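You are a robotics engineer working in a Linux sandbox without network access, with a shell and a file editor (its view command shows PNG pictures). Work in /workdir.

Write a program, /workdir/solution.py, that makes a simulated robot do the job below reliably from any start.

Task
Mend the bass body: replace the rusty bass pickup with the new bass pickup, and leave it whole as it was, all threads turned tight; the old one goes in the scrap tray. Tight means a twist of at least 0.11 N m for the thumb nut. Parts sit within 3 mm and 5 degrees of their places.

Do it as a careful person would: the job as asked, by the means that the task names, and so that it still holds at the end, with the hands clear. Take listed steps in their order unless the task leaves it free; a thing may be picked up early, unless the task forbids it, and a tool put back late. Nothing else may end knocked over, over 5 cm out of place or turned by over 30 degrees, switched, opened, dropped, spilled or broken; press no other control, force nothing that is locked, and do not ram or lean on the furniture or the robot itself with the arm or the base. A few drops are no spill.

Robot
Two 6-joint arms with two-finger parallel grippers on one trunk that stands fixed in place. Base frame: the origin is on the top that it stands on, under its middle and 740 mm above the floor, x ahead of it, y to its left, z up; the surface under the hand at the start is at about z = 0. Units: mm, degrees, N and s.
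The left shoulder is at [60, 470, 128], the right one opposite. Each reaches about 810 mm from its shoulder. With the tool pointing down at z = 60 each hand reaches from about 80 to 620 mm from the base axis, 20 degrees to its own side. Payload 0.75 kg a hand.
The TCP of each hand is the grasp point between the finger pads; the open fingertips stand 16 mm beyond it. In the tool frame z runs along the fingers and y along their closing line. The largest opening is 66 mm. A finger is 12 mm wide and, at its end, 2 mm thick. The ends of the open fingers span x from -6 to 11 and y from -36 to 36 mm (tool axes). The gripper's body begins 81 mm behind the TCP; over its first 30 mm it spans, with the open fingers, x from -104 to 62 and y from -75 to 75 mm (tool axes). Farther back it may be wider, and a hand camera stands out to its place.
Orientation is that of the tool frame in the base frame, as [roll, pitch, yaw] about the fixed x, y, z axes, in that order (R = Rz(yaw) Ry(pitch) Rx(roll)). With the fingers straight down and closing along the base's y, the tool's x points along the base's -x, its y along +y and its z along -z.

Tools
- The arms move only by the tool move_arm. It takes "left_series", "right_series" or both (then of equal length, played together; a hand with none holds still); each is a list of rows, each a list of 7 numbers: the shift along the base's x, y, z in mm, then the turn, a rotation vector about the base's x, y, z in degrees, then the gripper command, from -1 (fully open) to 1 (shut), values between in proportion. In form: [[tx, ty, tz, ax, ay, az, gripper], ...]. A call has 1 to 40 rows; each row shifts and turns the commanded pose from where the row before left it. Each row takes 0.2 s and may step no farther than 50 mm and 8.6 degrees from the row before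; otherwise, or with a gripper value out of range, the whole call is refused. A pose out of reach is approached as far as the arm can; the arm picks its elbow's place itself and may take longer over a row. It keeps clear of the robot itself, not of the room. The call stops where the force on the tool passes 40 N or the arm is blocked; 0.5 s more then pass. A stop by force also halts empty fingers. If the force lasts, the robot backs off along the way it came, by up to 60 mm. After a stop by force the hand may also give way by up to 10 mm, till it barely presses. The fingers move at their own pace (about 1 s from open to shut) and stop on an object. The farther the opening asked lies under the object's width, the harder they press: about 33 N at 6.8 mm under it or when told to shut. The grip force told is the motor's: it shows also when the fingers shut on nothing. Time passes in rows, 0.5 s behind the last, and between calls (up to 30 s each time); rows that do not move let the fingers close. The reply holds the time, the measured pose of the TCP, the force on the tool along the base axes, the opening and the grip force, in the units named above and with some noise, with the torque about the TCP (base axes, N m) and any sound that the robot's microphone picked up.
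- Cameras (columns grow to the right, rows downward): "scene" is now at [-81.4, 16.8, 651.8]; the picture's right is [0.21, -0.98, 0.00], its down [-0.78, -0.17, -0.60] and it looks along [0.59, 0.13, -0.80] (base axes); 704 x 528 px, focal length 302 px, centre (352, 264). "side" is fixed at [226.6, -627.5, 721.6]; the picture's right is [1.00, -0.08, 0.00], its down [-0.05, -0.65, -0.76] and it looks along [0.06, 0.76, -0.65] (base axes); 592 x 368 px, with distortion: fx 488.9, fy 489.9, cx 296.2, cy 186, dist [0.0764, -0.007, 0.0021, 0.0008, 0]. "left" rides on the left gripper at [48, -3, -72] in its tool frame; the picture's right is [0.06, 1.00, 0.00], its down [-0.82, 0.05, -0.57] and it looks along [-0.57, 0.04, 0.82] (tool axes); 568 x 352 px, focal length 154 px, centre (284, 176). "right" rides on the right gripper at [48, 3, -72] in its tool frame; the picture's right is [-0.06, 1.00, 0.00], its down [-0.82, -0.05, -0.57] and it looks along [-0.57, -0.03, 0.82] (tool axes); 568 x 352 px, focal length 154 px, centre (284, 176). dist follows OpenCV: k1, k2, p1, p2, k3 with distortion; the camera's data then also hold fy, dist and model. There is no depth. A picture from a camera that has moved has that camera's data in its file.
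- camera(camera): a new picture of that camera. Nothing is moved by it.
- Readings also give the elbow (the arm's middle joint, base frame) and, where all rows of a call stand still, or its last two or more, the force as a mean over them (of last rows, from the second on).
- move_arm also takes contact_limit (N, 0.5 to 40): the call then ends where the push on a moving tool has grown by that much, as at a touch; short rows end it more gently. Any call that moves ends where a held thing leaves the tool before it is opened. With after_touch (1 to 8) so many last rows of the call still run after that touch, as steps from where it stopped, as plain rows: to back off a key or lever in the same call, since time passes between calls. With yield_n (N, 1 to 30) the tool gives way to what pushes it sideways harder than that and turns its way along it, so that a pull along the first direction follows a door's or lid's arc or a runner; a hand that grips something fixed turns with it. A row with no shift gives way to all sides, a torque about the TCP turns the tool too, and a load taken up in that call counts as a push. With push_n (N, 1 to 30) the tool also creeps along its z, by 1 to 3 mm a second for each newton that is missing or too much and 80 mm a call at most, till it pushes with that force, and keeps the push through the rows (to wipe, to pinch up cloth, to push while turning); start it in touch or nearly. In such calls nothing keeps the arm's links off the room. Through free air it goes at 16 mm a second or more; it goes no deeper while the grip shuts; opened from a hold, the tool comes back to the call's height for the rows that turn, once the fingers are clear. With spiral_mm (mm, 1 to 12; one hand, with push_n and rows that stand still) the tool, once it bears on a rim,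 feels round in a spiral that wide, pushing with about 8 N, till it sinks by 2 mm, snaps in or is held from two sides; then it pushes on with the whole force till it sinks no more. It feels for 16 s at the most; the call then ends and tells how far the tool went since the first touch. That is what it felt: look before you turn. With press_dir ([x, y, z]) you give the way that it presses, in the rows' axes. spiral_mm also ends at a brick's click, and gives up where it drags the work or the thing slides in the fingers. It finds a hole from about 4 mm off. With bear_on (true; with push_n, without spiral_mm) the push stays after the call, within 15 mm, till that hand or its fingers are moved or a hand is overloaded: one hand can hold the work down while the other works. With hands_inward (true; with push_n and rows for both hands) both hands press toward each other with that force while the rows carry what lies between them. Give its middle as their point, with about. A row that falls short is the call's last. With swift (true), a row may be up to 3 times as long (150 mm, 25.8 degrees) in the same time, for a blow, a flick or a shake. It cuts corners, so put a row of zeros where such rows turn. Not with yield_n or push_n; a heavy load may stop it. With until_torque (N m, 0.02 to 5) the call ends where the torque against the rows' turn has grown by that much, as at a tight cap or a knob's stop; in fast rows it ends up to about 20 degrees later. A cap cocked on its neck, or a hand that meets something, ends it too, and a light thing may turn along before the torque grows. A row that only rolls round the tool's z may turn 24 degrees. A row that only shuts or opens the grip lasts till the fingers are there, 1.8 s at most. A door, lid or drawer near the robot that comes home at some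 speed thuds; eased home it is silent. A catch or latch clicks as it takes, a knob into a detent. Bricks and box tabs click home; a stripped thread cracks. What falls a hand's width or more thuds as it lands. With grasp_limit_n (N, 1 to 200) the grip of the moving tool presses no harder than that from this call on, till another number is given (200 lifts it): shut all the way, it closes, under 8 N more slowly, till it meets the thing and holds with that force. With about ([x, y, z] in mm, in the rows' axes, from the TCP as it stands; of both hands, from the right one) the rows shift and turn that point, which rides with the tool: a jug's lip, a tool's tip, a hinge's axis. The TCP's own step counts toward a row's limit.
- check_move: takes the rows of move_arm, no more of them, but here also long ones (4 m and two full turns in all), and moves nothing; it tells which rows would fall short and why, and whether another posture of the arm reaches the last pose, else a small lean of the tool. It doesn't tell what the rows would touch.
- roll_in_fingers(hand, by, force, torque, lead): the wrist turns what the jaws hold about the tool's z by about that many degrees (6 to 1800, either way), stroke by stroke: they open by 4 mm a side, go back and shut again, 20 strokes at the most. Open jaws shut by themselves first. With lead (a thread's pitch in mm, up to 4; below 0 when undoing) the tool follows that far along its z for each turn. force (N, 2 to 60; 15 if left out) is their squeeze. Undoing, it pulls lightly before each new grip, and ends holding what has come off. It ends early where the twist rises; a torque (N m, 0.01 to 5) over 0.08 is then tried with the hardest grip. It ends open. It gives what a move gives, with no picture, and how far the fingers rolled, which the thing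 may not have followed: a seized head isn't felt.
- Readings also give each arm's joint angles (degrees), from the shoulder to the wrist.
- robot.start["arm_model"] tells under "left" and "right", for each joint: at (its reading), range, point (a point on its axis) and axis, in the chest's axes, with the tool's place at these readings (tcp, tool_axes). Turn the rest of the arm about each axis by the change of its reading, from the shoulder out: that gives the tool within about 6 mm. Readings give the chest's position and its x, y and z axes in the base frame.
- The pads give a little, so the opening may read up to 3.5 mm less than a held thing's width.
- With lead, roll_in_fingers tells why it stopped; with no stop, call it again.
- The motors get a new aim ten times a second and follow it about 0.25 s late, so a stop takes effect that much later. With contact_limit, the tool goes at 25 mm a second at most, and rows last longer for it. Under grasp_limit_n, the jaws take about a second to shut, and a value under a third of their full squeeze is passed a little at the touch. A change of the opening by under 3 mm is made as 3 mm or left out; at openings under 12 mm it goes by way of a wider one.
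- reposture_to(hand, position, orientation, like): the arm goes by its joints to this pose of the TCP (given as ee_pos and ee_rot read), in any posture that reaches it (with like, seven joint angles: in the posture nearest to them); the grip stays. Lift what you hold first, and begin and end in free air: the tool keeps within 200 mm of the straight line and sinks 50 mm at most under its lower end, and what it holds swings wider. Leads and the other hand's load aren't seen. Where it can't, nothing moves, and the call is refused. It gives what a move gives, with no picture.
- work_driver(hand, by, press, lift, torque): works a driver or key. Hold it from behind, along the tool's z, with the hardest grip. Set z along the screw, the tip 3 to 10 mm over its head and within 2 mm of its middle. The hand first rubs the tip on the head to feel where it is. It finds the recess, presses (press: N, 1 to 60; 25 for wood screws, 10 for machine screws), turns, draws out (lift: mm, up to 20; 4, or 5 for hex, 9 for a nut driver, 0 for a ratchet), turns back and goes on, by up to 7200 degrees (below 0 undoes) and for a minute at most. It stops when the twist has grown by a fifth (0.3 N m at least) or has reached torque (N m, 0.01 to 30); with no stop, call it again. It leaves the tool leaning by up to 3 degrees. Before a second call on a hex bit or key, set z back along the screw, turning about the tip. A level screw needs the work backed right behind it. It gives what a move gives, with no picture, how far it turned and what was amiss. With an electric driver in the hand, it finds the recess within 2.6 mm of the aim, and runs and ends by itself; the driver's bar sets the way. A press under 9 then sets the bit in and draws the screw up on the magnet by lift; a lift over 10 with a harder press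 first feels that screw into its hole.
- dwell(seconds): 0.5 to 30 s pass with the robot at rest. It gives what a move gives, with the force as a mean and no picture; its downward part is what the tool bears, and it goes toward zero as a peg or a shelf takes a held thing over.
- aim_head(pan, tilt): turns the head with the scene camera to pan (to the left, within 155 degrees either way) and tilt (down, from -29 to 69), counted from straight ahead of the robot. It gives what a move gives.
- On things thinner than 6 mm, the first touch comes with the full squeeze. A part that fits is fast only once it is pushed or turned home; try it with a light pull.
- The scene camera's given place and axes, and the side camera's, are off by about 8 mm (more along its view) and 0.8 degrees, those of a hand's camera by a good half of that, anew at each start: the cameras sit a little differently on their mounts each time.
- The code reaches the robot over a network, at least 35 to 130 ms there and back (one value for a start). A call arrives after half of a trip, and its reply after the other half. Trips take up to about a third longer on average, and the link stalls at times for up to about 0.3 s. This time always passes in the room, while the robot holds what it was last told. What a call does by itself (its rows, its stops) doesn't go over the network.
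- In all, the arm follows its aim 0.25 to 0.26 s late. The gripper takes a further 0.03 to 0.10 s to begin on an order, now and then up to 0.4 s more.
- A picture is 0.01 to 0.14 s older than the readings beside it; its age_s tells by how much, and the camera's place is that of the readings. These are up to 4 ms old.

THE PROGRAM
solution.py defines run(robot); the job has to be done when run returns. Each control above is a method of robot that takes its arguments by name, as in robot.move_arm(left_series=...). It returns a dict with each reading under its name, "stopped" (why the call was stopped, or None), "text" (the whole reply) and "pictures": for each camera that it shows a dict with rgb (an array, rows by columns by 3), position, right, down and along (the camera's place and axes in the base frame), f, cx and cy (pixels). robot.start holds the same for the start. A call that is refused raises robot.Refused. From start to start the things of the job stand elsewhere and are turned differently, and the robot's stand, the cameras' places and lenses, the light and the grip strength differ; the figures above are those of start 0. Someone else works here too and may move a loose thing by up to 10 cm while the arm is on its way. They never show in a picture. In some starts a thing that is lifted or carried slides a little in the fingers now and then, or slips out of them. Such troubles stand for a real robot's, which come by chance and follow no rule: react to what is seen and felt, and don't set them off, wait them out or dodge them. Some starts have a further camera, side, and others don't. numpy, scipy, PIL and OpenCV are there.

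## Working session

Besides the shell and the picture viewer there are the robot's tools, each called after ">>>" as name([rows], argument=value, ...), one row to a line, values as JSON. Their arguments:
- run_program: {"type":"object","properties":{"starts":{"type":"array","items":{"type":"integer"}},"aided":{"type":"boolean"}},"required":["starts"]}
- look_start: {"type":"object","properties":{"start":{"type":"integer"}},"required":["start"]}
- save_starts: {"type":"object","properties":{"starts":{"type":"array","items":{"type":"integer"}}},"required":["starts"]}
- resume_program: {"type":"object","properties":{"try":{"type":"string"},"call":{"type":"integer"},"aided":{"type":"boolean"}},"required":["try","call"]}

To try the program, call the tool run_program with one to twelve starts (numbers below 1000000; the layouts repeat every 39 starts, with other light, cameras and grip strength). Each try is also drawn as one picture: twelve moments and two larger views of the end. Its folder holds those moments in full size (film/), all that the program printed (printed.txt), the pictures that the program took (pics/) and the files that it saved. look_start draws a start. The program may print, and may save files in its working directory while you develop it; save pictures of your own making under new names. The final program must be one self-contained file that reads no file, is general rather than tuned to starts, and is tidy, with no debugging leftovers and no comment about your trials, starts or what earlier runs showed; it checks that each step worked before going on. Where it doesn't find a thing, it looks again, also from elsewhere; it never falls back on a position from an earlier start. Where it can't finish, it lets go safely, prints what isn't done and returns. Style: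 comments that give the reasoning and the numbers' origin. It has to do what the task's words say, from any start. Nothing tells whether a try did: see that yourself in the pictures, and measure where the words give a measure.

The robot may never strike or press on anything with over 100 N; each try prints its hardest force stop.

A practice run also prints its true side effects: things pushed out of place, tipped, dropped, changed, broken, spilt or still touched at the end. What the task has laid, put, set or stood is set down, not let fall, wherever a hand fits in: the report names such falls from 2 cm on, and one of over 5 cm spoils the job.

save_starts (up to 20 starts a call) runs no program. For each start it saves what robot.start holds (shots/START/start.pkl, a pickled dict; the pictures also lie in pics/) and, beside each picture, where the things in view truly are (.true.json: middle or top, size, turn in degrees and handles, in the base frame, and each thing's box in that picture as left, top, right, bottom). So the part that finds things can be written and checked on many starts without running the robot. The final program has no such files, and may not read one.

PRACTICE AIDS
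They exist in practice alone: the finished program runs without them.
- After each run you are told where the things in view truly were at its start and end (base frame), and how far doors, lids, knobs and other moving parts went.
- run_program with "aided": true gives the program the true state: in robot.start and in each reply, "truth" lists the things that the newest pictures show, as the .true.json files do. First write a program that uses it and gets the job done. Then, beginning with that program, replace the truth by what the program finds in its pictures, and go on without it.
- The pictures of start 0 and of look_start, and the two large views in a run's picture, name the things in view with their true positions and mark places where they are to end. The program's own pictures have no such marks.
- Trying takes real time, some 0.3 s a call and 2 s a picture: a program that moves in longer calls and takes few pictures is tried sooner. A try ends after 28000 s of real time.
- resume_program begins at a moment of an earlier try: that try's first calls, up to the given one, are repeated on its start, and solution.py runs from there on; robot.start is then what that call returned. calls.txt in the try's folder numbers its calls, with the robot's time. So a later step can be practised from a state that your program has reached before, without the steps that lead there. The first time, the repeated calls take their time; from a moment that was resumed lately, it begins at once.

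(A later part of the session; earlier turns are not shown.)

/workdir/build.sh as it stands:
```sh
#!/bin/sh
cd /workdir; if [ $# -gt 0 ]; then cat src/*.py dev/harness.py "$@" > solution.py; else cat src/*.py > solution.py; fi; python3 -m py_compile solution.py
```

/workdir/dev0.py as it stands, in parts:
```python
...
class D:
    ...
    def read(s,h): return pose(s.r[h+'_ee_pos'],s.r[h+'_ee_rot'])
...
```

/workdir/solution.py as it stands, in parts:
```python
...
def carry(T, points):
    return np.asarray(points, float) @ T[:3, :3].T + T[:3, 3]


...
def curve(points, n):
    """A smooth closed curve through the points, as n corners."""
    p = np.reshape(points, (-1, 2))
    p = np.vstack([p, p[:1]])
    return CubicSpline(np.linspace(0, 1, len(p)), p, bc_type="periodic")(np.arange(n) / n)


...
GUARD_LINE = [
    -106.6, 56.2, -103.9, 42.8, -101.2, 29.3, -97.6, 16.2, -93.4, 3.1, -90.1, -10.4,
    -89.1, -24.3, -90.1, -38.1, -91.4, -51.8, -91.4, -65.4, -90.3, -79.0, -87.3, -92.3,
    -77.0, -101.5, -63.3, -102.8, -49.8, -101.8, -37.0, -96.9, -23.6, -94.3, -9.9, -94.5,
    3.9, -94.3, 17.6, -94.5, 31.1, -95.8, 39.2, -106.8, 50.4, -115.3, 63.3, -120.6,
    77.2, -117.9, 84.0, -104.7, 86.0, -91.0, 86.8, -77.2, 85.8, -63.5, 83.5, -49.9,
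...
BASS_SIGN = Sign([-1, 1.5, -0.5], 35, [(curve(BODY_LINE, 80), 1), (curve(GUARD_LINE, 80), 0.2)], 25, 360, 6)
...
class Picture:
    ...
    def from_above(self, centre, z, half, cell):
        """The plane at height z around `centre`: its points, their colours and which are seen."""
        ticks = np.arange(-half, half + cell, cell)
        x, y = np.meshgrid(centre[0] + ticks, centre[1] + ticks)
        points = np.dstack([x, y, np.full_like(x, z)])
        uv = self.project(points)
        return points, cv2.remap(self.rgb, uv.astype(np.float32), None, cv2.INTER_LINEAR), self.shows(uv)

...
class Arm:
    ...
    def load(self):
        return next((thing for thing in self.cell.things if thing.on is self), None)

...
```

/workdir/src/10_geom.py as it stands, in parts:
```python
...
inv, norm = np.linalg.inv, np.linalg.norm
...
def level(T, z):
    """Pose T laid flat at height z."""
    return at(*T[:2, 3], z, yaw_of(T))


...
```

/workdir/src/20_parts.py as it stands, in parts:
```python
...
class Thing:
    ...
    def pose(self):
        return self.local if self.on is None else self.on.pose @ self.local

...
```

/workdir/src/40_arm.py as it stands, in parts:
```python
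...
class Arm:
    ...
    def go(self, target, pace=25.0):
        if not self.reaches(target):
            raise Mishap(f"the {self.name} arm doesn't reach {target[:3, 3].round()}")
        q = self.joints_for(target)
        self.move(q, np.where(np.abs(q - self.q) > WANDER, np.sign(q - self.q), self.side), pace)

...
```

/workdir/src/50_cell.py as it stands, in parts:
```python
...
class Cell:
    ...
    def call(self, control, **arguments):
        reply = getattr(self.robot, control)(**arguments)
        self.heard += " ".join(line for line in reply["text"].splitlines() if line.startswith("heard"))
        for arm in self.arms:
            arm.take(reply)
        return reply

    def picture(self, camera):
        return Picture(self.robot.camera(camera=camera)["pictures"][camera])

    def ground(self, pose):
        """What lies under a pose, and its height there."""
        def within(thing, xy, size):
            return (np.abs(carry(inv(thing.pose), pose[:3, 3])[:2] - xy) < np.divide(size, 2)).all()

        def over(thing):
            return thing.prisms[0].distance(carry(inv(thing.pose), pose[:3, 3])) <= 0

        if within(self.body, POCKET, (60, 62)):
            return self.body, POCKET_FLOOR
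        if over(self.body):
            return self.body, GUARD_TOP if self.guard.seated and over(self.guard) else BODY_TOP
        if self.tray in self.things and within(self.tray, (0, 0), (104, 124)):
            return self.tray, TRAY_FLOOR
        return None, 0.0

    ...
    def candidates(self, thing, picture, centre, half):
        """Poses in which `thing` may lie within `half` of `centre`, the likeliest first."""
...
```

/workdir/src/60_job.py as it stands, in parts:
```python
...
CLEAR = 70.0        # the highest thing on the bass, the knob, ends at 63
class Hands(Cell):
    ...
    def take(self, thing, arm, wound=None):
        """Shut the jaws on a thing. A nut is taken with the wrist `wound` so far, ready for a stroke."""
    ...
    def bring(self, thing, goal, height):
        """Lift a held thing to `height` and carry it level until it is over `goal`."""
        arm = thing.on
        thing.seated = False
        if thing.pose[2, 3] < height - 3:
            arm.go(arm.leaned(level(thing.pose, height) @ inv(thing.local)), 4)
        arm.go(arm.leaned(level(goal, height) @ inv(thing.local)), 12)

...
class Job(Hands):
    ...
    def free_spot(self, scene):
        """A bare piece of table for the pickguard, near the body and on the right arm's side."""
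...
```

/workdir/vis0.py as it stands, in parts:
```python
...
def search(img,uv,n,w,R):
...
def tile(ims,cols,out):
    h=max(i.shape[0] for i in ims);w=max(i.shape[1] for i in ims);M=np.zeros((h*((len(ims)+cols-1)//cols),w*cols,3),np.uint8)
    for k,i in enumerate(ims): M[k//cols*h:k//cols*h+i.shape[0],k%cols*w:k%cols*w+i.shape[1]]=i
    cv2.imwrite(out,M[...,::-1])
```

```bash
cd /workdir; cat src/60_job.py
```

```text
# --------------------------------------------------------------------------
# Handling: finding, taking, carrying, putting down and fitting in
# --------------------------------------------------------------------------

CLEAR = 70.0        # the highest thing on the bass, the knob, ends at 63


class Hands(Cell):
    def hand_at(self, pose, tips):
        return level(pose, tips + TIP) @ DOWN

    def travel(self, arm, target):
        """Take the empty hand to a pose above everything."""
        if arm.tips < CLEAR - 5:
            arm.rise(CLEAR + 5 - arm.tips)
        arm.go(arm.leaned(target))

    def withdraw(self, arm):
        """Out of the other hand's way, and out of the head's view of the bass."""
        self.travel(arm, at(250, 0.6 * arm.shoulder[1], 200) @ DOWN)

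    def handiest(self, arm, poses, grip):
        """Of poses that are as good as each other, the one that leaves the wrist the most roll."""
        return min(poses, key=lambda pose: abs(arm.joints_for(pose @ grip)[ROLL]))

    def places_to_look(self, thing, arm):
        """Where it was last, then what the head sees, then all the table within the arm's reach."""
        last = thing.pose if thing in self.things else None
        if last is not None:
            yield last
            self.withdraw(arm)
        centre, half = (last[:2, 3], 150) if last is not None else (self.body.pose[:2, 3], 520)
        yield from self.candidates(thing, self.picture("scene"), centre, half)[:3]
        stations = [at(x, y) for x in (170, 310, 450) for y in (-160, 0, 160, 320)]
        for station in sorted(stations, key=lambda s: aside(s, arm.pose if last is None else last)):
            if arm.reaches(self.hand_at(station, 130)) and (last is None or aside(station, last) < 220):
                yield station

    def find(self, thing, arm):
        """Find a loose thing with a hand's camera, which sees best on its own side of the fingers."""
        for place in self.places_to_look(thing, arm):
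            self.travel(arm, self.hand_at(at(place[0, 3] + 15, place[1, 3]), max(place[2, 3] + 55, 90)))
            if self.spot(thing, self.look(arm), place[:2, 3]):
                return
        raise Trouble(f"the {thing.name} is nowhere to be seen")

    def take(self, thing, arm, wound=None):
        """Shut the jaws on a thing. A nut is taken with the wrist `wound` so far, ready for a stroke."""
        arm.opening = thing.width + 16
        if not thing.seated:
            self.find(thing, arm)
        grip = thing.hold @ at(z=TIP) @ DOWN
        above = thing.height - thing.hold[2, 3] + 10
        if wound is not None:
            q = arm.joints_for(thing.pose @ grip)
            thing.local = thing.local @ at(yaw=wound - q[ROLL] * arm.handed)
        elif thing.round:
            thing.put(level(at(*thing.pose[:2, 3], 0, yaw_of(self.body.pose)), thing.pose[2, 3]), thing.on, thing.seated)
        elif thing is not self.guard and not thing.seated:
            thing.put(self.handiest(arm, [thing.pose, thing.pose @ at(yaw=180)], grip), thing.on)
        # If the arm has to lean to lift the thing, it leans about the closing line from the start.
        lifted = at(z=35) @ thing.pose
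        grip = inv(lifted) @ arm.leaned(lifted @ grip, (lifted @ grip)[:3, 1])

        def visit(height, pace):
            arm.go(at(z=height) @ thing.pose @ grip, pace)
            picture = self.look(arm)
            if not thing.seated and not self.refit(thing, picture):
                raise Mishap(f"the {thing.name} is no longer where it was seen")
            return aside(thing.pose @ grip, arm.pose)

        if aside(thing.pose @ grip, arm.pose) > 25:
            self.travel(arm, at(z=max(above, CLEAR + 5 - (thing.pose @ thing.hold)[2, 3])) @ thing.pose @ grip)
        # The open jaws clear the thing by 8 mm; half of that must be left before they go down.
        if not any(visit(above, 10) < 4 for _ in range(4)):
            raise Mishap(f"the hand doesn't come to rest over the {thing.name}")
        visit(1, 5)
        arm.settle(thing.pose @ grip)
        arm.jaws(0)
        if abs(arm.gap - thing.width) > 3.5:
            thing.seated = False
            raise Mishap(f"the jaws missed the {thing.name}")
        thing.put(thing.pose, arm, thing.seated)
        thing.local = at(y=-(thing.local @ thing.hold)[1, 3]) @ thing.local     # the jaws centre it

    def let_go(self, thing, support, seated=False):
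        arm = thing.on
        thing.put(thing.pose, support, seated)
        arm.jaws(thing.width + 16)
        arm.rise(thing.height - thing.hold[2, 3] + 10)

    def bring(self, thing, goal, height):
        """Lift a held thing to `height` and carry it level until it is over `goal`."""
        arm = thing.on
        thing.seated = False
        if thing.pose[2, 3] < height - 3:
            arm.go(arm.leaned(level(thing.pose, height) @ inv(thing.local)), 4)
        arm.go(arm.leaned(level(goal, height) @ inv(thing.local)), 12)

    def hover(self, thing, goal, height, **bounds):
        """Bring a held thing to rest `height` above `goal()`, so that a dip will land it there."""
        arm = thing.on
        for final in (False, True):
            target = arm.before_dip(goal() @ inv(thing.local), height)
            if final:
                return arm.settle(target, about=thing.local[2, 3], **bounds)
            arm.go(at(z=2) @ target, 5)
            self.refit(thing, self.look(arm))

    def lay(self, thing, support, goal):
        """Set a held thing down. The hand aims 4 mm too deep, so the thing stands before it is let go."""
        self.hover(thing, goal, 4, sideways=2, upward=2, turn=2)
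        thing.on.dip(thing.pose[2, 3] - goal()[2, 3] + 4)
        arm = thing.on
        self.let_go(thing, support)
        thing.put(level(thing.pose, goal()[2, 3]), support)
        return arm

    def fit_in(self, thing, place, rim, depth, slack, **bounds):
        """Lower a held thing over `place` on the body, past a rim, to within `slack` of `depth`.

        It goes down with a few newtons, and feels round only where it is held up: feeling round
        in a hole would drag the body about.
        """
        arm = thing.on
        self.hover(thing, lambda: level(self.body.pose @ place, rim), 3, sideways=0.8, upward=1.2, **bounds)
        arm.dip(thing.pose[2, 3] - rim + 3)
        searches = 0
        while thing.pose[2, 3] > depth + slack:
            before = thing.pose[2, 3]
            arm.bear(5)
            if thing.pose[2, 3] > max(before - 1.2, depth + slack):
                if searches == 2:
                    raise Mishap(f"the {thing.name} didn't go in")
                arm.feel()
                searches += 1

    def attempt(self, arm, step, *arguments):
        """Do a step, and begin it again from what is then seen and felt if it goes amiss."""
        for _ in range(6):
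            try:
                return step(*arguments)
            except Mishap as mishap:
                print(f"{mishap}; trying again")
                self.back_off(arm)
        raise Trouble("it went amiss six times")

    def back_off(self, arm):
        try:
            if arm.load and arm.load.seated:
                arm.load.put(arm.load.pose, self.body, True)
            if not arm.load:
                arm.jaws(max(arm.gap + 10, 32))
            arm.rise(np.clip(CLEAR + 5 - (arm.load.pose[2, 3] if arm.load else arm.tips), 5, 30), 5)
        except Mishap as mishap:
            print(mishap)


# --------------------------------------------------------------------------
# The job
# --------------------------------------------------------------------------

STROKE = 162.0      # the wrist rolls 170 degrees either way
# Small parts wait on the body's flat top, beside the pickguard, and in the neck pocket.
KNOB_PARK, NUT_PARKS = (-60, 138, BODY_TOP), [(72, 135, BODY_TOP), (*POCKET, POCKET_FLOOR)]


class Job(Hands):
    def nearer(self, xy):
        return min(self.arms, key=lambda arm: norm(carry(self.body.pose, [*xy, 0]) - arm.shoulder))

    def survey(self):
        for arm in self.arms:
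            picture = Picture(self.robot.start["pictures"][arm.name])
            for _ in range(4):
                arm.mount = find_mount(picture, arm.read, arm.gap)
                if arm.mount is not None:
                    break
                arm.go(at(x=-30) @ arm.pose @ at(yaw=25))       # the fingers need a lighter ground
                picture = self.picture(arm.name)
            else:
                raise Trouble(f"the {arm.name} camera doesn't show its fingers")
        scene = Picture(self.robot.start["pictures"]["scene"])
        for _ in range(3):
            score, self.body.local = scene.search(BASS_SIGN, (330, 0), 0, 300)[0]
            if score > 0.45 and self.size_up():
                break
            for arm in self.arms:
                self.withdraw(arm)
            scene = self.picture("scene")
        else:
            raise Trouble("the bass body is nowhere to be seen")
        self.guard_park = self.free_spot(scene)

    def size_up(self):
        """Look at the bass with both hands, and tell the rusty pickup from the sound one."""
        seats = [(self.guard, 0, 0, BODY_TOP), (self.knob, *SHAFT, GUARD_TOP)]
        seats += [(nut, *stud, GUARD_TOP) for nut, stud in zip(self.nuts, STUDS)]
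        for thing, *seat in seats:
            thing.put(self.body.pose @ at(*seat), self.body, True)
        for arm, other in (self.arms[::-1], self.arms):
            self.withdraw(other)
            self.travel(arm, self.hand_at(self.body.pose @ at(20, 0.05 * arm.shoulder[1]), 140))
            picture = self.look(arm)
            if not picture.sure:
                return False

        def rust(cavity):
            top = picture.from_above(carry(self.body.pose, [*cavity, 0]), PICKUP_TOP, 12, 2)[1]
            return np.mean(np.log(top[..., 0] + 10) - np.log(top[..., 2] + 10))

        sound, self.cavity = sorted(CAVITIES, key=rust)
        self.good.put(self.body.pose @ at(*sound, CAVITY_FLOOR), self.body, True)
        self.old.put(self.body.pose @ at(*self.cavity, CAVITY_FLOOR), self.body, True)
        return True

    def free_spot(self, scene):
        """A bare piece of table for the pickguard, near the body and on the right arm's side."""
        points, colours, seen = scene.from_above((150, -200), 0, 320, 4)
        soft = cv2.GaussianBlur(np.log(colours + 10), (0, 0), 1)
        edges = np.hypot(*np.gradient(soft, axis=(0, 1))).max(-1) > 0.05
        room = np.zeros((81, 81), np.float32)
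        turned = curve(GUARD_LINE, 80) @ self.body.pose[:2, :2].T
        cv2.fillPoly(room, [np.int32(turned / 4 + 40.5)], 1)
        clutter = cv2.filter2D(np.float32(edges | ~seen), -1, cv2.dilate(room, np.ones((7, 7))))
        way = norm(points[..., :2] - self.body.pose[:2, 3], axis=2)
        cost = np.where((np.abs(points[..., :2] - (150, -200)) < 150).all(-1), clutter + 0.1 * way, np.inf)
        cell = np.unravel_index(cost.argmin(), cost.shape)
        return at(*points[cell][:2], 0 if clutter[cell] < 40 else CLEAR, yaw_of(self.body.pose))

    def park(self, thing, spot, height):
        def goal():
            return at(*carry(self.body.pose, spot), yaw_of(thing.pose))

        self.bring(thing, goal(), height)
        self.lay(thing, self.body, goal)

    def knob_off(self, arm):
        knob = self.knob
        if knob.on is not arm:
            if knob.seated:
                self.pull_knob(arm, self.arms[arm is self.left])
            else:
                self.take(knob, arm)
        self.park(knob, KNOB_PARK, SHAFT_TOP + 8)

    def pull_knob(self, arm, helper):
        """The pull would lift the body, so the other hand holds it down, leaning out of the way."""
        def post(tips):
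            return self.body.pose @ at(-62, -35, tips) @ twist([0, 0, 0, 30, 0, 0]) @ DOWN @ at(z=-TIP)

        self.take(self.knob, arm)
        helper.opening = 0
        self.travel(helper, post(100))
        try:
            self.look(helper)
            helper.go(post(GUARD_TOP + 8), 8)
            self.look(helper)
            helper.dip(helper.tips - GUARD_TOP + 2)
            helper.bear(20)
            start = arm.tips
            for pull in range(8, 40, 4):
                arm.bear(-pull)
                if arm.tips > start + 5:
                    break
            else:
                raise Mishap("the volume knob didn't come off")
            self.knob.seated = False
            arm.go(level(self.knob.pose, SHAFT_TOP + 8) @ inv(self.knob.local), 5)
        finally:
            helper.go(post(100), 10)
            self.withdraw(helper)

    def unscrew(self, nut, arm, stud, spot):
        """Turn a nut stroke by stroke under a light pull, which lifts it as soon as it is free."""
        for _ in range(14):     # its 6.4 turns of thread take 8 strokes
            if nut.on is not arm:
                self.take(nut, arm, -STROKE if nut.seated else None)
            if not nut.seated:
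                return self.park(nut, spot, STUD_TOP + 8)
            start, height = arm.tips, nut.pose[2, 3]
            arm.bear(-3)
            arm.roll(2 * STROKE)
            arm.bear(-7)
            if arm.tips > start + 3:
                nut.seated = False
                arm.rise(STUD_TOP + 8 - nut.pose[2, 3], 5)
                arm.roll(-arm.wound)
            else:
                self.end_stroke(nut, stud, min(height + PITCH * 0.88, THREAD_TOP), -STROKE)
        raise Trouble("a thumb nut doesn't come off")

    def end_stroke(self, nut, stud, height, wound):
        """Let go of a nut on its stud, and wind the wrist back above it."""
        arm = nut.on
        arm.bear(0)
        self.let_go(nut, self.body, True)
        nut.local = at(*stud, height)
        arm.roll(wound - arm.wound)

    def guard_off(self):
        guard, arm = self.guard, self.right
        if guard.on is not arm:
            self.take(guard, arm)
        self.bring(guard, self.guard_park, CLEAR)
        if self.guard_park[2, 3] == 0:
            # It rests on the table but stays in the hand, which keeps its place in the fingers known.
            arm.go(level(self.guard_park, 5) @ inv(guard.local), 6)
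            arm.dip(guard.pose[2, 3] + 1)

    def scrap(self):
        old, arm, tray = self.old, self.left, self.tray

        def goal():
            options = [level(tray.pose, TRAY_FLOOR) @ at(yaw=yaw) for yaw in (90, -90)]
            return self.handiest(arm, options, inv(old.local))

        if tray not in self.things:
            self.find(tray, arm)
        if old.on is not arm:
            self.take(old, arm)
        for _ in range(4):
            self.bring(old, goal(), CLEAR)
            before = tray.pose
            if not self.spot(tray, self.look(arm), before[:2, 3]):
                self.lose_tray()
            elif aside(before, tray.pose) < 10:
                return self.lay(old, tray, goal)
        raise Mishap("the scrap tray isn't under the hand")

    def lose_tray(self):
        self.bring(self.old, self.body.pose @ at(0, 120), CLEAR)
        for pose in self.candidates(self.tray, self.picture("scene"), self.tray.pose[:2, 3], 200)[:1]:
            self.tray.put(pose, None)

    def new_in(self):
        new, arm, seat = self.new, self.left, at(*self.cavity)
        if new.on is not arm:
            self.take(new, arm)
        self.bring(new, self.body.pose @ seat, CLEAR)
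        self.refit(new, self.look(arm))
        # Half a degree moves its ends by 0.4 mm.
        self.fit_in(new, seat, BODY_TOP, CAVITY_FLOOR, 3, lean=1.2, turn=0.6)
        arm.bear(6)
        self.let_go(new, self.body, True)
        new.local = at(*self.cavity, CAVITY_FLOOR)

    def guard_on(self):
        guard, arm = self.guard, self.right
        if guard.on is not arm:
            self.take(guard, arm)
        # The guard hides the body from the hand's camera, so the hand first looks from beside it.
        self.bring(guard, self.body.pose @ at(x=-110), CLEAR)
        self.refit(guard, self.look(arm))
        self.bring(guard, self.body.pose, CLEAR)
        self.fit_in(guard, np.eye(4), SHAFT_TOP, BODY_TOP, 2.5, lean=0.8, turn=0.4)
        arm.bear(4)
        self.let_go(guard, self.body, True)
        guard.local = at(z=BODY_TOP)

    def start_thread(self, nut, arm, stud):
        if nut.on is not arm:
            self.take(nut, arm)
            self.refit(nut, self.look(arm))
        self.bring(nut, at(*carry(self.body.pose, [*stud, 0])[:2], 0, yaw_of(nut.pose)), STUD_TOP + 8)
        arm.roll(STROKE - arm.wound)
        self.fit_in(nut, at(*stud, 0, yaw_of(inv(self.body.pose) @ nut.pose)), STUD_TOP, THREAD_TOP, 1.3, turn=4)
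        arm.bear(5)
        arm.roll(-2 * STROKE)
        start = arm.tips
        arm.bear(-6)
        if arm.tips > start + 2:
            raise Mishap("the thumb nut's thread didn't catch")
        self.end_stroke(nut, stud, THREAD_TOP - PITCH * 0.88, STROKE)

    def screw_down(self, nut, arm, stud):
        """Run a nut down until the twist rises, then tighten it."""
        for _ in range(14):
            self.take(nut, arm, STROKE)
            height = max(nut.pose[2, 3] - PITCH * 0.88, GUARD_TOP)
            arm.bear(1)
            if arm.roll(-2 * STROKE, 12, until_torque=0.1):
                twist_felt = self.tighten(arm)
                if twist_felt:
                    self.let_go(nut, self.body, True)
                    nut.local = at(*stud, GUARD_TOP)
                    return print(f"thumb nut tightened with {twist_felt:.2f} N m")
            self.end_stroke(nut, stud, height, STROKE)
        raise Trouble("a thumb nut doesn't get tight")

    def tighten(self, arm):
        """Turn on in small steps until the twist is twice the 0.11 N m asked for; None if it isn't.

        The twist grows by 0.0125 N m a degree, its reading is off by up to 0.06, and the fingers
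        slip at about 0.4. The jaws must open with the twist still on, or they would undo it.
        """
        felt = [0.0]
        while len(felt) < 16 and arm.wound > -STROKE - 2:
            arm.roll(-4)
            felt.append(arm.torque)
            if np.mean(felt[-2:]) > 0.24 or (len(felt) > 6 and np.mean(felt[-5:]) > 0.18):
                return np.mean(felt[-2:])
        return None

    def knob_on(self, arm):
        knob = self.knob
        if knob.on is not arm:
            self.take(knob, arm)
            self.refit(knob, self.look(arm))
        self.heard = ""
        self.bring(knob, self.body.pose @ at(*SHAFT), SHAFT_TOP + 8)
        # It slips on freely but for the last 2 mm. A hard push before that would tip it over.
        self.fit_in(knob, at(*SHAFT), SHAFT_TOP - 1, GUARD_TOP + 2, 4)
        for push in range(8, 32, 4):
            if "snap" in self.heard or arm.tips < GUARD_TOP + 1:
                break
            arm.bear(push)
        arm.bear(2)
        self.let_go(knob, self.body, True)
        knob.local = at(*SHAFT, GUARD_TOP)

    def press_knob(self, arm):
        """If it slid in the fingers before it snapped home, the shut fingertips press on its top."""
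        top = GUARD_TOP + 22
        arm.go(self.hand_at(self.knob.pose, top + 8), 5)
        arm.jaws(0)
        self.look(arm)
        arm.settle(arm.before_dip(self.hand_at(self.knob.pose, top) @ at(x=-2.5), 4))
        arm.dip(7)
        for push in range(12, 44, 4):
            if "snap" in self.heard:
                break
            arm.bear(push)
        arm.rise(15)
        if "snap" not in self.heard:
            raise Mishap("the volume knob didn't snap home")

    def steps(self):
        """The steps in their order, each with its name and with the arm that does it."""
        arm = self.nearer(SHAFT)
        yield "take the volume knob off", arm, self.knob_off, arm
        for nut, stud, spot in zip(self.nuts, STUDS, NUT_PARKS):
            arm = self.nearer(stud)
            yield "take a thumb nut off", arm, self.unscrew, nut, arm, stud, spot
        yield "lift the pickguard off", self.right, self.guard_off
        yield "put the rusty pickup in the scrap tray", self.left, self.scrap
        yield "put the new pickup in", self.left, self.new_in
        yield "put the pickguard back", self.right, self.guard_on
        for nut, stud in list(zip(self.nuts, STUDS))[::-1]:
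            arm = self.nearer(stud)
            yield "put a thumb nut back", arm, self.start_thread, nut, arm, stud
            yield "tighten that thumb nut", arm, self.screw_down, nut, arm, stud
        arm = self.nearer(SHAFT)
        yield "put the volume knob back", arm, self.knob_on, arm
        yield "press the volume knob home", arm, lambda: "snap" in self.heard or self.press_knob(arm)

    def work(self, first=0):
        for index, (name, arm, step, *arguments) in list(enumerate(self.steps()))[first:]:
            self.stage = index, name
            other = self.arms[arm is self.left]
            if not other.load and aside(other.pose, self.body.pose) < 230:
                self.withdraw(other)
            self.attempt(arm, step, *arguments)
        for arm in self.arms:
            self.withdraw(arm)


def run(robot):
    job = Job(robot)
    job.survey()
    job.work()
```

```bash
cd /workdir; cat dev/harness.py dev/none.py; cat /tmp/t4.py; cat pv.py
```

```text
# ---- DEV HARNESS ----
import traceback, pickle, os, sys, glob, builtins
np.set_printoptions(precision=1, suppress=True, linewidth=200)
class Dev:
    n = 0; log = []; states = {}; truth = None; out = None; t = 0
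def say(*a): print(*a, file=Dev.out, flush=True)
def tw(T): return np.r_[T[:3, 3], Rot.from_matrix(T[:3, :3]).as_rotvec(degrees=True)]
def fm(v, d=1): return ' '.join(f'{x:.{d}f}'.replace('-0.0', '0.0') for x in v)
def tipstr(job, arm):
    B = inv(job.body.pose) if job.body.local is not None else np.eye(4)
    T = B @ (arm.load.pose if arm.load else arm.pose @ at(z=TIP) @ DOWN)
    return f"{'*' if arm.load else ''}[{fm(T[:3, 3])}|{fm(np.r_[np.degrees(T[:2, 2]), yaw_of(T)])}]"
SKIP = ('left_', 'right_', 'chest', 'head pan', 't:', 'left joints', 'right joints')
_call, _picture, _look, _refit, _cand, _ft, _attempt = Cell.call, Cell.picture, Cell.look, Cell.refit, Cell.candidates, Picture.fit_things, Hands.attempt
def snapshot(job):
    objs = list(job.arms) + job.all; ref = lambda o: None if o is None else objs.index(o)
    return dict(arms=[{k: v for k, v in vars(a).items() if k != 'cell'} for a in job.arms],
                job={k: v for k, v in vars(job).items() if k in ('doubt', 'heard', 'cavity', 'guard_park', 'stage')},
                things=[(ref(t.on), t.local, t.seated) for t in job.all])
def unpack(job, s):
    objs = list(job.arms) + job.all; vars(job).update(s['job'])
    for a, d in zip(job.arms, s['arms']): vars(a).update(d)
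    for t, (on, t.local, t.seated) in zip(job.all, s['things']): t.on = None if on is None else objs[on]
def who():
    f = [f.name for f in traceback.extract_stack()[:-2] if f.name not in ('play', 'move', 'aim_at', 'dlook', '<genexpr>')]
    return '.'.join(f[-2:])
def dcall(self, control, **a):
    Dev.states[Dev.n] = pickle.dumps(snapshot(self))
    r = _call(self, control, **a); Dev.n += 1; Dev.t = r['t']
    h = a.get('hand') or ('left' if 'left_series' in a else 'right'); arm = self.arms[h == 'right']
    extra = ' | '.join(l for l in r['text'].split('\n') if not l.startswith(SKIP)).replace('; the commanded pose is now the measured one', '!')
    say(f"{Dev.n} {h[0].upper()} {who()} {tipstr(self, arm)} F[{fm(arm.force, 0)}] M{arm.torque} g{arm.gap} {extra}")
    Dev.log.append(dict(n=Dev.n, control=control, a=a, r={k: v for k, v in r.items() if k != 'pictures'}))
    return r
def dpicture(self, camera):
    Dev.states[Dev.n] = pickle.dumps(snapshot(self))
    r = self.robot.camera(camera=camera); Dev.n += 1; Dev.truth = r.get('truth')
    Dev.log.append(dict(n=Dev.n, control='camera', camera=camera, pic=r['pictures'][camera], truth=Dev.truth))
    return Picture(r['pictures'][camera])
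def dlook(self, arm):
    Dev.hits = ''; before = inv(self.body.pose) @ arm.pose @ at(z=TIP); p = _look(self, arm)
    say(f"{Dev.n}   look [{fm(apart(inv(self.body.pose) @ arm.pose @ at(z=TIP), before))}]{Dev.hits} {'' if p.sure else 'UNSURE'}")
    return p
def dft(self, things, *a, **k):
    m, h = _ft(self, things, *a, **k); Dev.hits += f' {h.sum()}/{len(h)}'
    return m, h
def drefit(self, thing, picture, *a):
    Dev.hits = ''; before = thing.pose; ok = _refit(self, thing, picture, *a)
    say(f"{Dev.n}   refit {thing.name} [{fm(apart(thing.pose, before))}]{Dev.hits} {'' if ok else 'FAILED'}")
    return ok
def dcand(self, thing, *a, **k):
    c = _cand(self, thing, *a, **k); say(f"{Dev.n}   cand {thing.name}", *[f'[{fm(p[:3, 3], 0)} {yaw_of(p):.0f}]' for p in c[:4]]); return c
def dattempt(self, arm, step, *a):
    say('==', Dev.n, self.stage); Dev.marks.append(Dev.n); return _attempt(self, arm, step, *a)
def print(*a, **k):
    if k: return builtins.print(*a, **k)
    builtins.print(f'[{Dev.n}]', *a); say('!!', *a)
Dev.hits = ''; Dev.marks = []
Cell.call, Cell.picture, Cell.look, Cell.refit, Cell.candidates, Picture.fit_things, Hands.attempt = dcall, dpicture, dlook, drefit, dcand, dft, dattempt
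def restore(job, run, n):
    unpack(job, pickle.loads(pickle.load(open(glob.glob(f'/workdir/runs/{run}*')[0] + '/log.pkl', 'rb'))['states'][n])); Dev.n = n
    for a in job.arms: a.take(job.robot.start)
_run, _init = run, Cell.__init__
def dinit(self, robot): _init(self, robot); Dev.job = self
Cell.__init__ = dinit
def run(robot):
    Dev.out = open('trace.txt', 'w'); Dev.n = 0; Dev.log = []; Dev.states = {}; Dev.marks = []
    try:
        if 'exp' in globals(): j = Job(robot); exp(j, *j.arms)
        else: _run(robot)
    finally:
        Dev.states[Dev.n] = pickle.dumps(snapshot(Dev.job)); builtins.print('steps at', *Dev.marks)
        pickle.dump(dict(log=Dev.log, states=Dev.states, start=robot.start), open('log.pkl', 'wb'))

import sys; sys.path.insert(0,'/workdir')
import pickle,json,time,numpy as np
from solution import *
class Rb: pass
for s in range(0,39):
    r=Rb(); r.start=pickle.load(open(f'shots/{s}/start.pkl','rb')); P=Picture(r.start['pictures']['scene']); j=Job(r)
    f=P.search(BASS_SIGN,(330,0),0,300); j.body.local=f[0][1]
    print(s,f'{f[0][0]:.2f}/{f[1][0]:.2f}',fm(tw(f[0][1])[[0,1,5]],0),'|',fm(j.free_spot(P)[:3,3],0),end=' ;; ' if s%3<2 else '\n')
import pickle,sys,glob,numpy as np,cv2
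from vis0 import tile
def load(run):
    return pickle.load(open(glob.glob(f'/workdir/runs/{run}*')[0]+'/log.pkl','rb'))
if __name__=='__main__':
    D=load(sys.argv[1]); P={e['n']:e for e in D['log'] if e['control']=='camera'}
    sc=float(sys.argv[3]) if len(sys.argv)>3 else 1.4
    box=eval(sys.argv[4]) if len(sys.argv)>4 else (0,0,9999,9999)
    ims=[]
    for n in eval(sys.argv[2]+','):
        im=cv2.resize(np.ascontiguousarray(P[n]['pic']['rgb'][box[1]:box[3],box[0]:box[2]]),None,fx=sc,fy=sc,interpolation=cv2.INTER_CUBIC)
        cv2.putText(im,str(n),(4,16),0,.6,(255,255,0),2); ims.append(im)
    tile(ims,max(1,min(len(ims),1700//ims[0].shape[1])),'v/a.png')
```

View /workdir/start0/pics/000_scene.png

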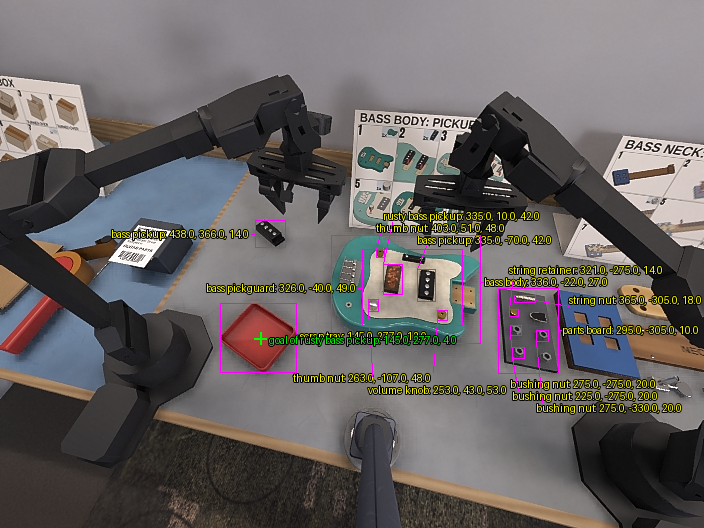

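```bash
cd /workdir; sed -i 's/if score > 0.45 and self.size_up/if score > 0.3 and self.size_up/' src/60_job.py; ./build.sh dev/none.py; cat > /tmp/t5.py <<'E'
import sys; sys.path.insert(0,'/workdir')
import pickle,json,time,numpy as np,cv2
from solution import *
from vis0 import tile
class Rb: pass
ims=[]
for s in (0,7,14,15,23,25,30,3):
    r=Rb(); r.start=pickle.load(open(f'shots/{s}/start.pkl','rb')); P=Picture(r.start['pictures']['scene']); j=Job(r)
    f=P.search(BASS_SIGN,(330,0),0,300); j.body.local=f[0][1]
    points, colours, seen = P.from_above((150, -200), 0, 320, 4)
    soft = cv2.GaussianBlur(np.log(colours + 10), (0, 0), 1)
    edges = np.hypot(*np.gradient(soft, axis=(0, 1))).max(-1) > 0.05
    im=np.uint8(colours.clip(0,255)); im[edges]=(255,0,255)
    im=cv2.resize(im,None,fx=2.5,fy=2.5,interpolation=cv2.INTER_NEAREST)
    T=j.free_spot(P); pts=carry(T,np.c_[curve(GUARD_LINE,80),np.zeros(80)])[:,:2]
    cv2.polylines(im,[np.int32((pts-(150-320,-200-320))/4*2.5)],True,(0,255,0))
    cv2.putText(im,f'{s} {T[2,3]}',(4,16),0,.6,(255,255,0),2); ims.append(im)
tile(ims,4,'v/a.png')
E
python3 /tmp/t5.py
```

```text
(no output)
```

View /workdir/v/a.png

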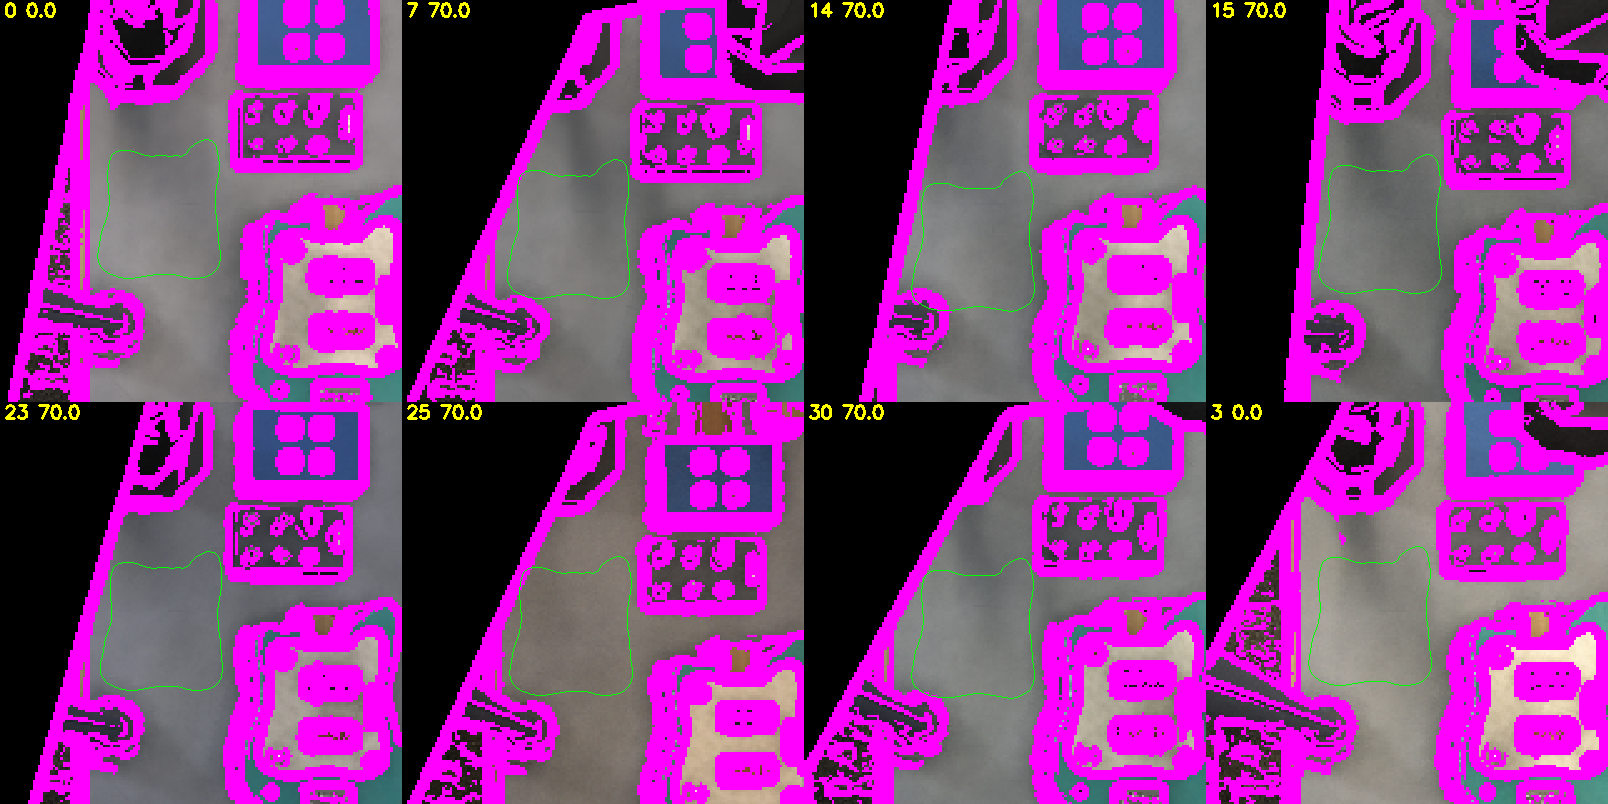

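```bash
cd /workdir; python3 - <<'E'
import re
p='src/50_cell.py'; s=open(p).read()
s=s.replace('''    def ground(self, pose):''','''    def overview(self, xy):
        """Turn the head toward a place on the table, and take its picture."""
        eye = self.robot.start["pictures"]["scene"]["position"]
        x, y = np.subtract(xy, eye[:2])
        pan, tilt = np.degrees([np.arctan2(y, x), np.arctan2(eye[2], np.hypot(x, y))])
        self.call("aim_head", pan=float(pan), tilt=float(min(tilt, 66)))
        return self.picture("scene")

    def ground(self, pose):''')
open(p,'w').write(s)
p='src/60_job.py'; s=open(p).read()
s=s.replace('''        self.guard_park = self.free_spot(scene)
''','')
s=s.replace('''    def free_spot(self, scene):
        """A bare piece of table for the pickguard, near the body and on the right arm's side."""
        points, colours, seen = scene.from_above((150, -200), 0, 320, 4)''','''    def free_spot(self):
        """A bare piece of table for the pickguard, near the body and on the right arm's side."""
        points, colours, seen = self.overview((150, -200)).from_above((150, -200), 0, 320, 4)''')
s=s.replace('''        if guard.on is not arm:
            self.take(guard, arm)
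        self.bring(guard, self.guard_park, CLEAR)
        if self.guard_park[2, 3] == 0:
            # It rests on the table but stays in the hand, which keeps its place in the fingers known.
            arm.go(level(self.guard_park, 5) @ inv(guard.local), 6)''','''        if guard.on is not arm:
            self.take(guard, arm)
        spot = self.free_spot()
        self.bring(guard, spot, CLEAR)
        if spot[2, 3] == 0:
            # It rests on the table but stays in the hand, which keeps its place in the fingers known.
            arm.go(level(spot, 5) @ inv(guard.local), 6)''')
s=s.replace('''yield from self.candidates(thing, self.picture("scene"), centre, half)[:3]''','''yield from self.candidates(thing, self.overview(centre), centre, half)[:3]''')
s=s.replace('''self.candidates(self.tray, self.picture("scene"), self.tray.pose[:2, 3], 200)''','''self.candidates(self.tray, self.overview(self.tray.pose[:2, 3]), self.tray.pose[:2, 3], 200)''')
s=s.replace('''            scene = self.picture("scene")
''','''            scene = self.overview((330, 0))
''')
s=s.replace('''(self.body.pose[:2, 3], 520)''','''(self.body.pose[:2, 3] + (0, 250), 330)''')
open(p,'w').write(s)
E
./build.sh dev/none.py
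```

```text
(no output)
```

>>> run_program(starts=[0], aided=true)

```text
start 0: the program crashed; ended at 584 s after 320 calls; force stops 0; side effects: bass guard is still touched; picture: runs/024_start0/film.png
truly, at the start (base frame, mm): bass pickguard middle [326.0, -40.0, 49.0], turned -90.0 degrees; bass pickup middle [335.0, -70.0, 42.0], turned -90.0 degrees; bass pickup middle [438.0, 366.0, 14.0], turned -31.0 degrees; thumb nut middle [403.0, 51.0, 48.0], turned -90.0 degrees; thumb nut middle [263.0, -107.0, 48.0], turned -90.0 degrees; volume knob middle [253.0, 43.0, 53.0], turned -90.0 degrees; rusty bass pickup middle [335.0, 10.0, 42.0], turned -90.0 degrees; scrap tray top [145.0, 277.0, 4.0], turned 159.0 degrees; bass body middle [336.0, -22.0, 27.0], turned -90.0 degrees; scrap tray middle [145.0, 277.0, 12.0], turned 159.0 degrees; bushing nut middle [275.0, -275.0, 20.0], turned -90.0 degrees; bushing nut middle [225.0, -275.0, 20.0], turned -90.0 degrees; string retainer middle [321.0, -275.0, 14.0], turned -180.0 degrees; parts board middle [295.0, -305.0, 10.0], turned -90.0 degrees; string nut middle [365.0, -305.0, 18.0], turned 0.0 degrees; bushing nut middle [275.0, -330.0, 20.0], turned -90.0 degrees
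truly, at the end (base frame, mm): bass pickguard middle [89.0, -177.0, 9.0], turned -89.0 degrees; bass pickup middle [334.0, -71.0, 42.0], turned -89.0 degrees; bass pickup middle [438.0, 366.0, 14.0], turned -31.0 degrees; thumb nut middle [402.0, 104.0, 46.0], turned 152.0 degrees; thumb nut middle [337.0, -161.0, 34.0], turned 175.0 degrees; volume knob middle [283.0, 71.0, 50.0], turned -136.0 degrees; rusty bass pickup middle [145.0, 279.0, 18.0], turned 164.0 degrees; scrap tray top [145.0, 277.0, 4.0], turned 159.0 degrees; scrap tray middle [145.0, 277.0, 12.0], turned 159.0 degrees; bushing nut middle [225.0, -275.0, 20.0], turned -90.0 degrees; bushing nut middle [225.0, -330.0, 20.0], turned -90.0 degrees; parts board middle [295.0, -305.0, 10.0], turned -90.0 degrees; bass body middle [334.0, -23.0, 27.0], turned -89.0 degrees; string nut middle [365.0, -305.0, 18.0], turned 0.0 degrees; shipping label middle [280.0, 620.0, 75.0], turned -90.0 degrees; label feeder middle [306.0, 620.0, 38.0], turned -90.0 degrees
[267] the scrap tray isn't under the hand; trying again
[276] the scrap tray isn't under the hand; trying again
[285] the scrap tray isn't under the hand; trying again
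[294] the scrap tray isn't under the hand; trying again
[306] the rusty pickup slipped out of the fingers; trying again
[318] the rusty pickup is no longer where it was seen; trying again
steps at 6 32 135 231 244
Traceback (most recent call last):
  File "solution.py", line 1390, in run
    else: _run(robot)
          ~~~~^^^^^^^
  File "solution.py", line 1319, in run
    job.work()
    ~~~~~~~~^^
  File "solution.py", line 1311, in work
    self.attempt(arm, step, *arguments)
    ~~~~~~~~~~~~^^^^^^^^^^^^^^^^^^^^^^^
  File "solution.py", line 1374, in dattempt
    say('==', Dev.n, self.stage); Dev.marks.append(Dev.n); return _attempt(self, arm, step, *a)
                                                                  ~~~~~~~~^^^^^^^^^^^^^^^^^^^^^
  File "solution.py", line 994, in attempt
    raise Trouble("it went amiss six times")
<run_path>.Trouble: it went amiss six times
```

```bash
cd /workdir; ls runs | tail -3; sed -n 1,62p runs/024_start0/trace.txt | cut -c1-170
```

```text
022_start0
023_start0
024_start0
1 L travel.go [-96.2 315.7 186.7|0.4 -0.4 -0.3] F[1 -3 0] M-0.01 g66.0 
2 R travel.go [18.7 -26.6 137.3|0.6 0.9 0.2] F[0 0 2] M0.01 g66.0 
3   look [10.5 -8.0 0.4 -0.5 1.6 -0.4] 379/458 
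4 R travel.go [-86.9 -254.8 190.2|-0.8 -0.8 -0.1] F[1 1 1] M0.03 g66.0 
5 L travel.go [19.9 22.4 129.0|-1.1 1.8 0.0] F[-5 6 -1] M0.01 g66.0 
6   look [7.7 1.5 -1.3 2.8 -3.4 -2.9] 382/464 
== 6 (0, 'take the volume knob off')
7 L travel.go [-81.8 75.8 71.5|0.0 -0.5 0.1] F[2 -5 -0] M-0.05 g36.0 
8 L visit.go [-81.6 75.0 71.6|0.0 -0.2 0.2] F[2 -4 -1] M-0.01 g36.0 
9   look [0.2 1.2 0.4 0.0 -0.2 -0.1] 405/473 
10 L visit.go [-83.0 72.6 48.2|-0.2 0.1 0.0] F[0 -2 1] M0.01 g36.0 
11   look [0.0 0.0 -0.3 0.0 0.0 0.0] 386/440 
12 L take.settle [-82.5 73.6 47.8|0.0 0.0 -0.1] F[0 1 -1] M0.01 g36.0 
13 L take.jaws [-82.5 72.8 47.8|0.2 0.3 -0.2] F[1 -3 -0] M0.01 g19.9 
14 R travel.go [-63.3 -40.1 95.9|0.2 -27.9 -0.4] F[-1 -2 0] M0.04 g0.0 
15   look [1.2 1.8 0.8 0.0 0.1 0.0] 275/355 
16 R pull_knob.go [-62.6 -35.5 51.3|-0.1 -28.7 -0.2] F[0 1 2] M0.05 g0.0 
17   look [0.3 -0.3 -0.3 0.0 0.0 0.0] 271/359 
18 R pull_knob.dip [-63.6 -36.7 43.1|0.1 -27.9 -0.3] F[-0 -1 5] M-0.02 g0.0 
19 R pull_knob.bear [-63.7 -36.6 42.9|0.2 -27.9 -0.6] F[4 7 18] M0.05 g0.0 
20 L pull_knob.bear *[-81.3 74.0 42.8|0.1 0.1 0.0] F[-0 -0 -14] M0.02 g19.9 
21 L pull_knob.bear *[-81.2 73.5 46.4|0.1 0.3 0.0] F[-1 3 -5] M-0.01 g19.9 heard: pop
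22 L pull_knob.bear *[-80.9 73.5 49.5|0.1 0.3 0.1] F[-3 5 -6] M0.01 g19.9 
23 L pull_knob.go *[-81.4 73.3 61.3|0.2 0.0 0.2] F[0 -1 -3] M0.01 g19.9 
24 R pull_knob.go [-63.6 -37.4 97.7|0.1 -28.2 0.0] F[-0 1 -3] M-0.07 g0.0 
25 R travel.go [-81.2 -249.6 190.1|-0.1 -1.2 0.6] F[1 2 2] M-0.04 g0.0 
26 L bring.go *[-59.7 137.0 65.1|0.0 0.0 0.1] F[2 -5 -0] M0.0 g19.9 
27 L hover.go *[-59.4 137.7 47.6|-0.3 0.5 0.2] F[-1 0 1] M-0.03 g19.9 
28   look [-1.1 -0.9 0.0 0.1 0.0 0.0] 179/196 
28   refit volume knob [-0.3 0.2 0.6 0.0 0.0 0.0] 23/30 
29 L hover.settle *[-59.6 138.0 43.5|-0.6 0.9 0.2] F[0 -1 -0] M-0.01 g19.9 
30 L lay.dip *[-60.3 138.7 39.8|-0.3 0.6 0.2] F[-3 3 9] M0.03 g19.9 
31 L let_go.jaws [-60.9 139.2 40.3|0.2 0.4 0.0] F[-1 1 2] M0.03 g36.0 
32 L rise.go [-60.7 139.5 64.8|0.1 0.5 0.1] F[2 -2 -1] M0.01 g36.0 
== 32 (1, 'take a thumb nut off')
33 L rise.go [-61.2 140.0 73.5|0.2 0.2 0.0] F[-1 -0 -3] M0.0 g33.1 
34 L travel.go [67.5 81.8 72.5|0.2 -0.4 145.7] F[-4 5 -1] M0.03 g33.1 
35 L visit.go [68.5 80.7 64.7|-0.1 0.0 145.4] F[-0 -1 2] M0.01 g33.1 
36   look [0.7 -0.1 0.0 -0.2 0.2 0.0] 438/483 
37 L visit.go [67.9 81.9 47.2|0.2 0.1 145.2] F[0 -1 2] M-0.01 g33.1 
38   look [0.0 0.1 0.2 0.1 -0.2 0.0] 365/401 
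39 L take.jaws [67.5 81.6 47.2|-0.2 -0.1 145.1] F[-3 1 4] M0.05 g17.5 
40 L unscrew.bear *[68.0 81.4 42.6|0.0 0.0 145.5] F[2 -2 -8] M0.0 g17.5 
41 L unscrew.roll *[68.3 80.8 43.3|-0.2 0.1 109.0] F[4 -3 -4] M-0.04 g16.6 
42 L unscrew.bear *[68.3 80.8 43.4|-0.2 0.1 109.3] F[0 -1 -13] M0.01 g16.6 
43 L end_stroke.bear *[68.3 80.7 43.2|-0.4 0.2 109.3] F[1 -2 -1] M0.0 g16.6 
44 L let_go.jaws [67.4 82.3 48.9|-0.3 0.0 109.0] F[-4 3 -1] M0.02 g32.4 
45 L rise.go [67.1 83.0 60.9|0.0 -0.5 109.1] F[0 -1 -2] M0.02 g32.4 
46 L end_stroke.roll [67.9 81.2 65.1|-0.4 0.1 145.2] F[3 -4 -1] M0.01 g32.4 
47 L visit.go [66.9 80.7 65.1|-0.1 0.2 145.3] F[-4 4 -1] M-0.01 g32.4 
48   look [0.1 -0.1 -0.2 -0.2 0.2 0.0] 447/487 
49 L visit.go [68.0 81.6 50.0|-0.2 0.2 145.4] F[1 0 2] M-0.03 g32.4 
50   look [-0.1 -0.1 0.2 0.2 -0.1 -0.1] 373/415 
51 L take.settle [68.3 80.0 48.7|-0.4 0.3 145.2] F[1 -1 0] M0.0 g32.4 
52 L take.settle [68.0 80.5 47.8|-0.4 0.3 145.4] F[2 -2 0] M-0.06 g32.4 
53 L take.jaws [67.6 81.4 44.7|-0.2 0.3 145.5] F[2 -3 2] M-0.04 g17.3 
54 L unscrew.bear *[67.8 81.3 43.3|0.1 0.0 145.5] F[1 -2 -8] M0.01 g17.3 
55 L unscrew.roll *[68.1 80.8 44.2|-0.2 0.1 109.1] F[-2 3 -7] M0.0 g16.6 
56 L unscrew.bear *[68.1 80.8 44.3|-0.2 0.1 109.2] F[1 -2 -12] M0.03 g16.6 
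57 L end_stroke.bear *[68.1 80.8 44.1|-0.2 0.1 109.2] F[-1 1 -0] M0.02 g16.6 
58 L let_go.jaws [67.5 81.1 45.6|-0.1 0.6 109.2] F[-1 -2 0] M-0.01 g32.6 
59 L rise.go [66.8 82.1 57.6|0.2 0.2 109.3] F[-0 -1 -3] M0.0 g32.6 
```

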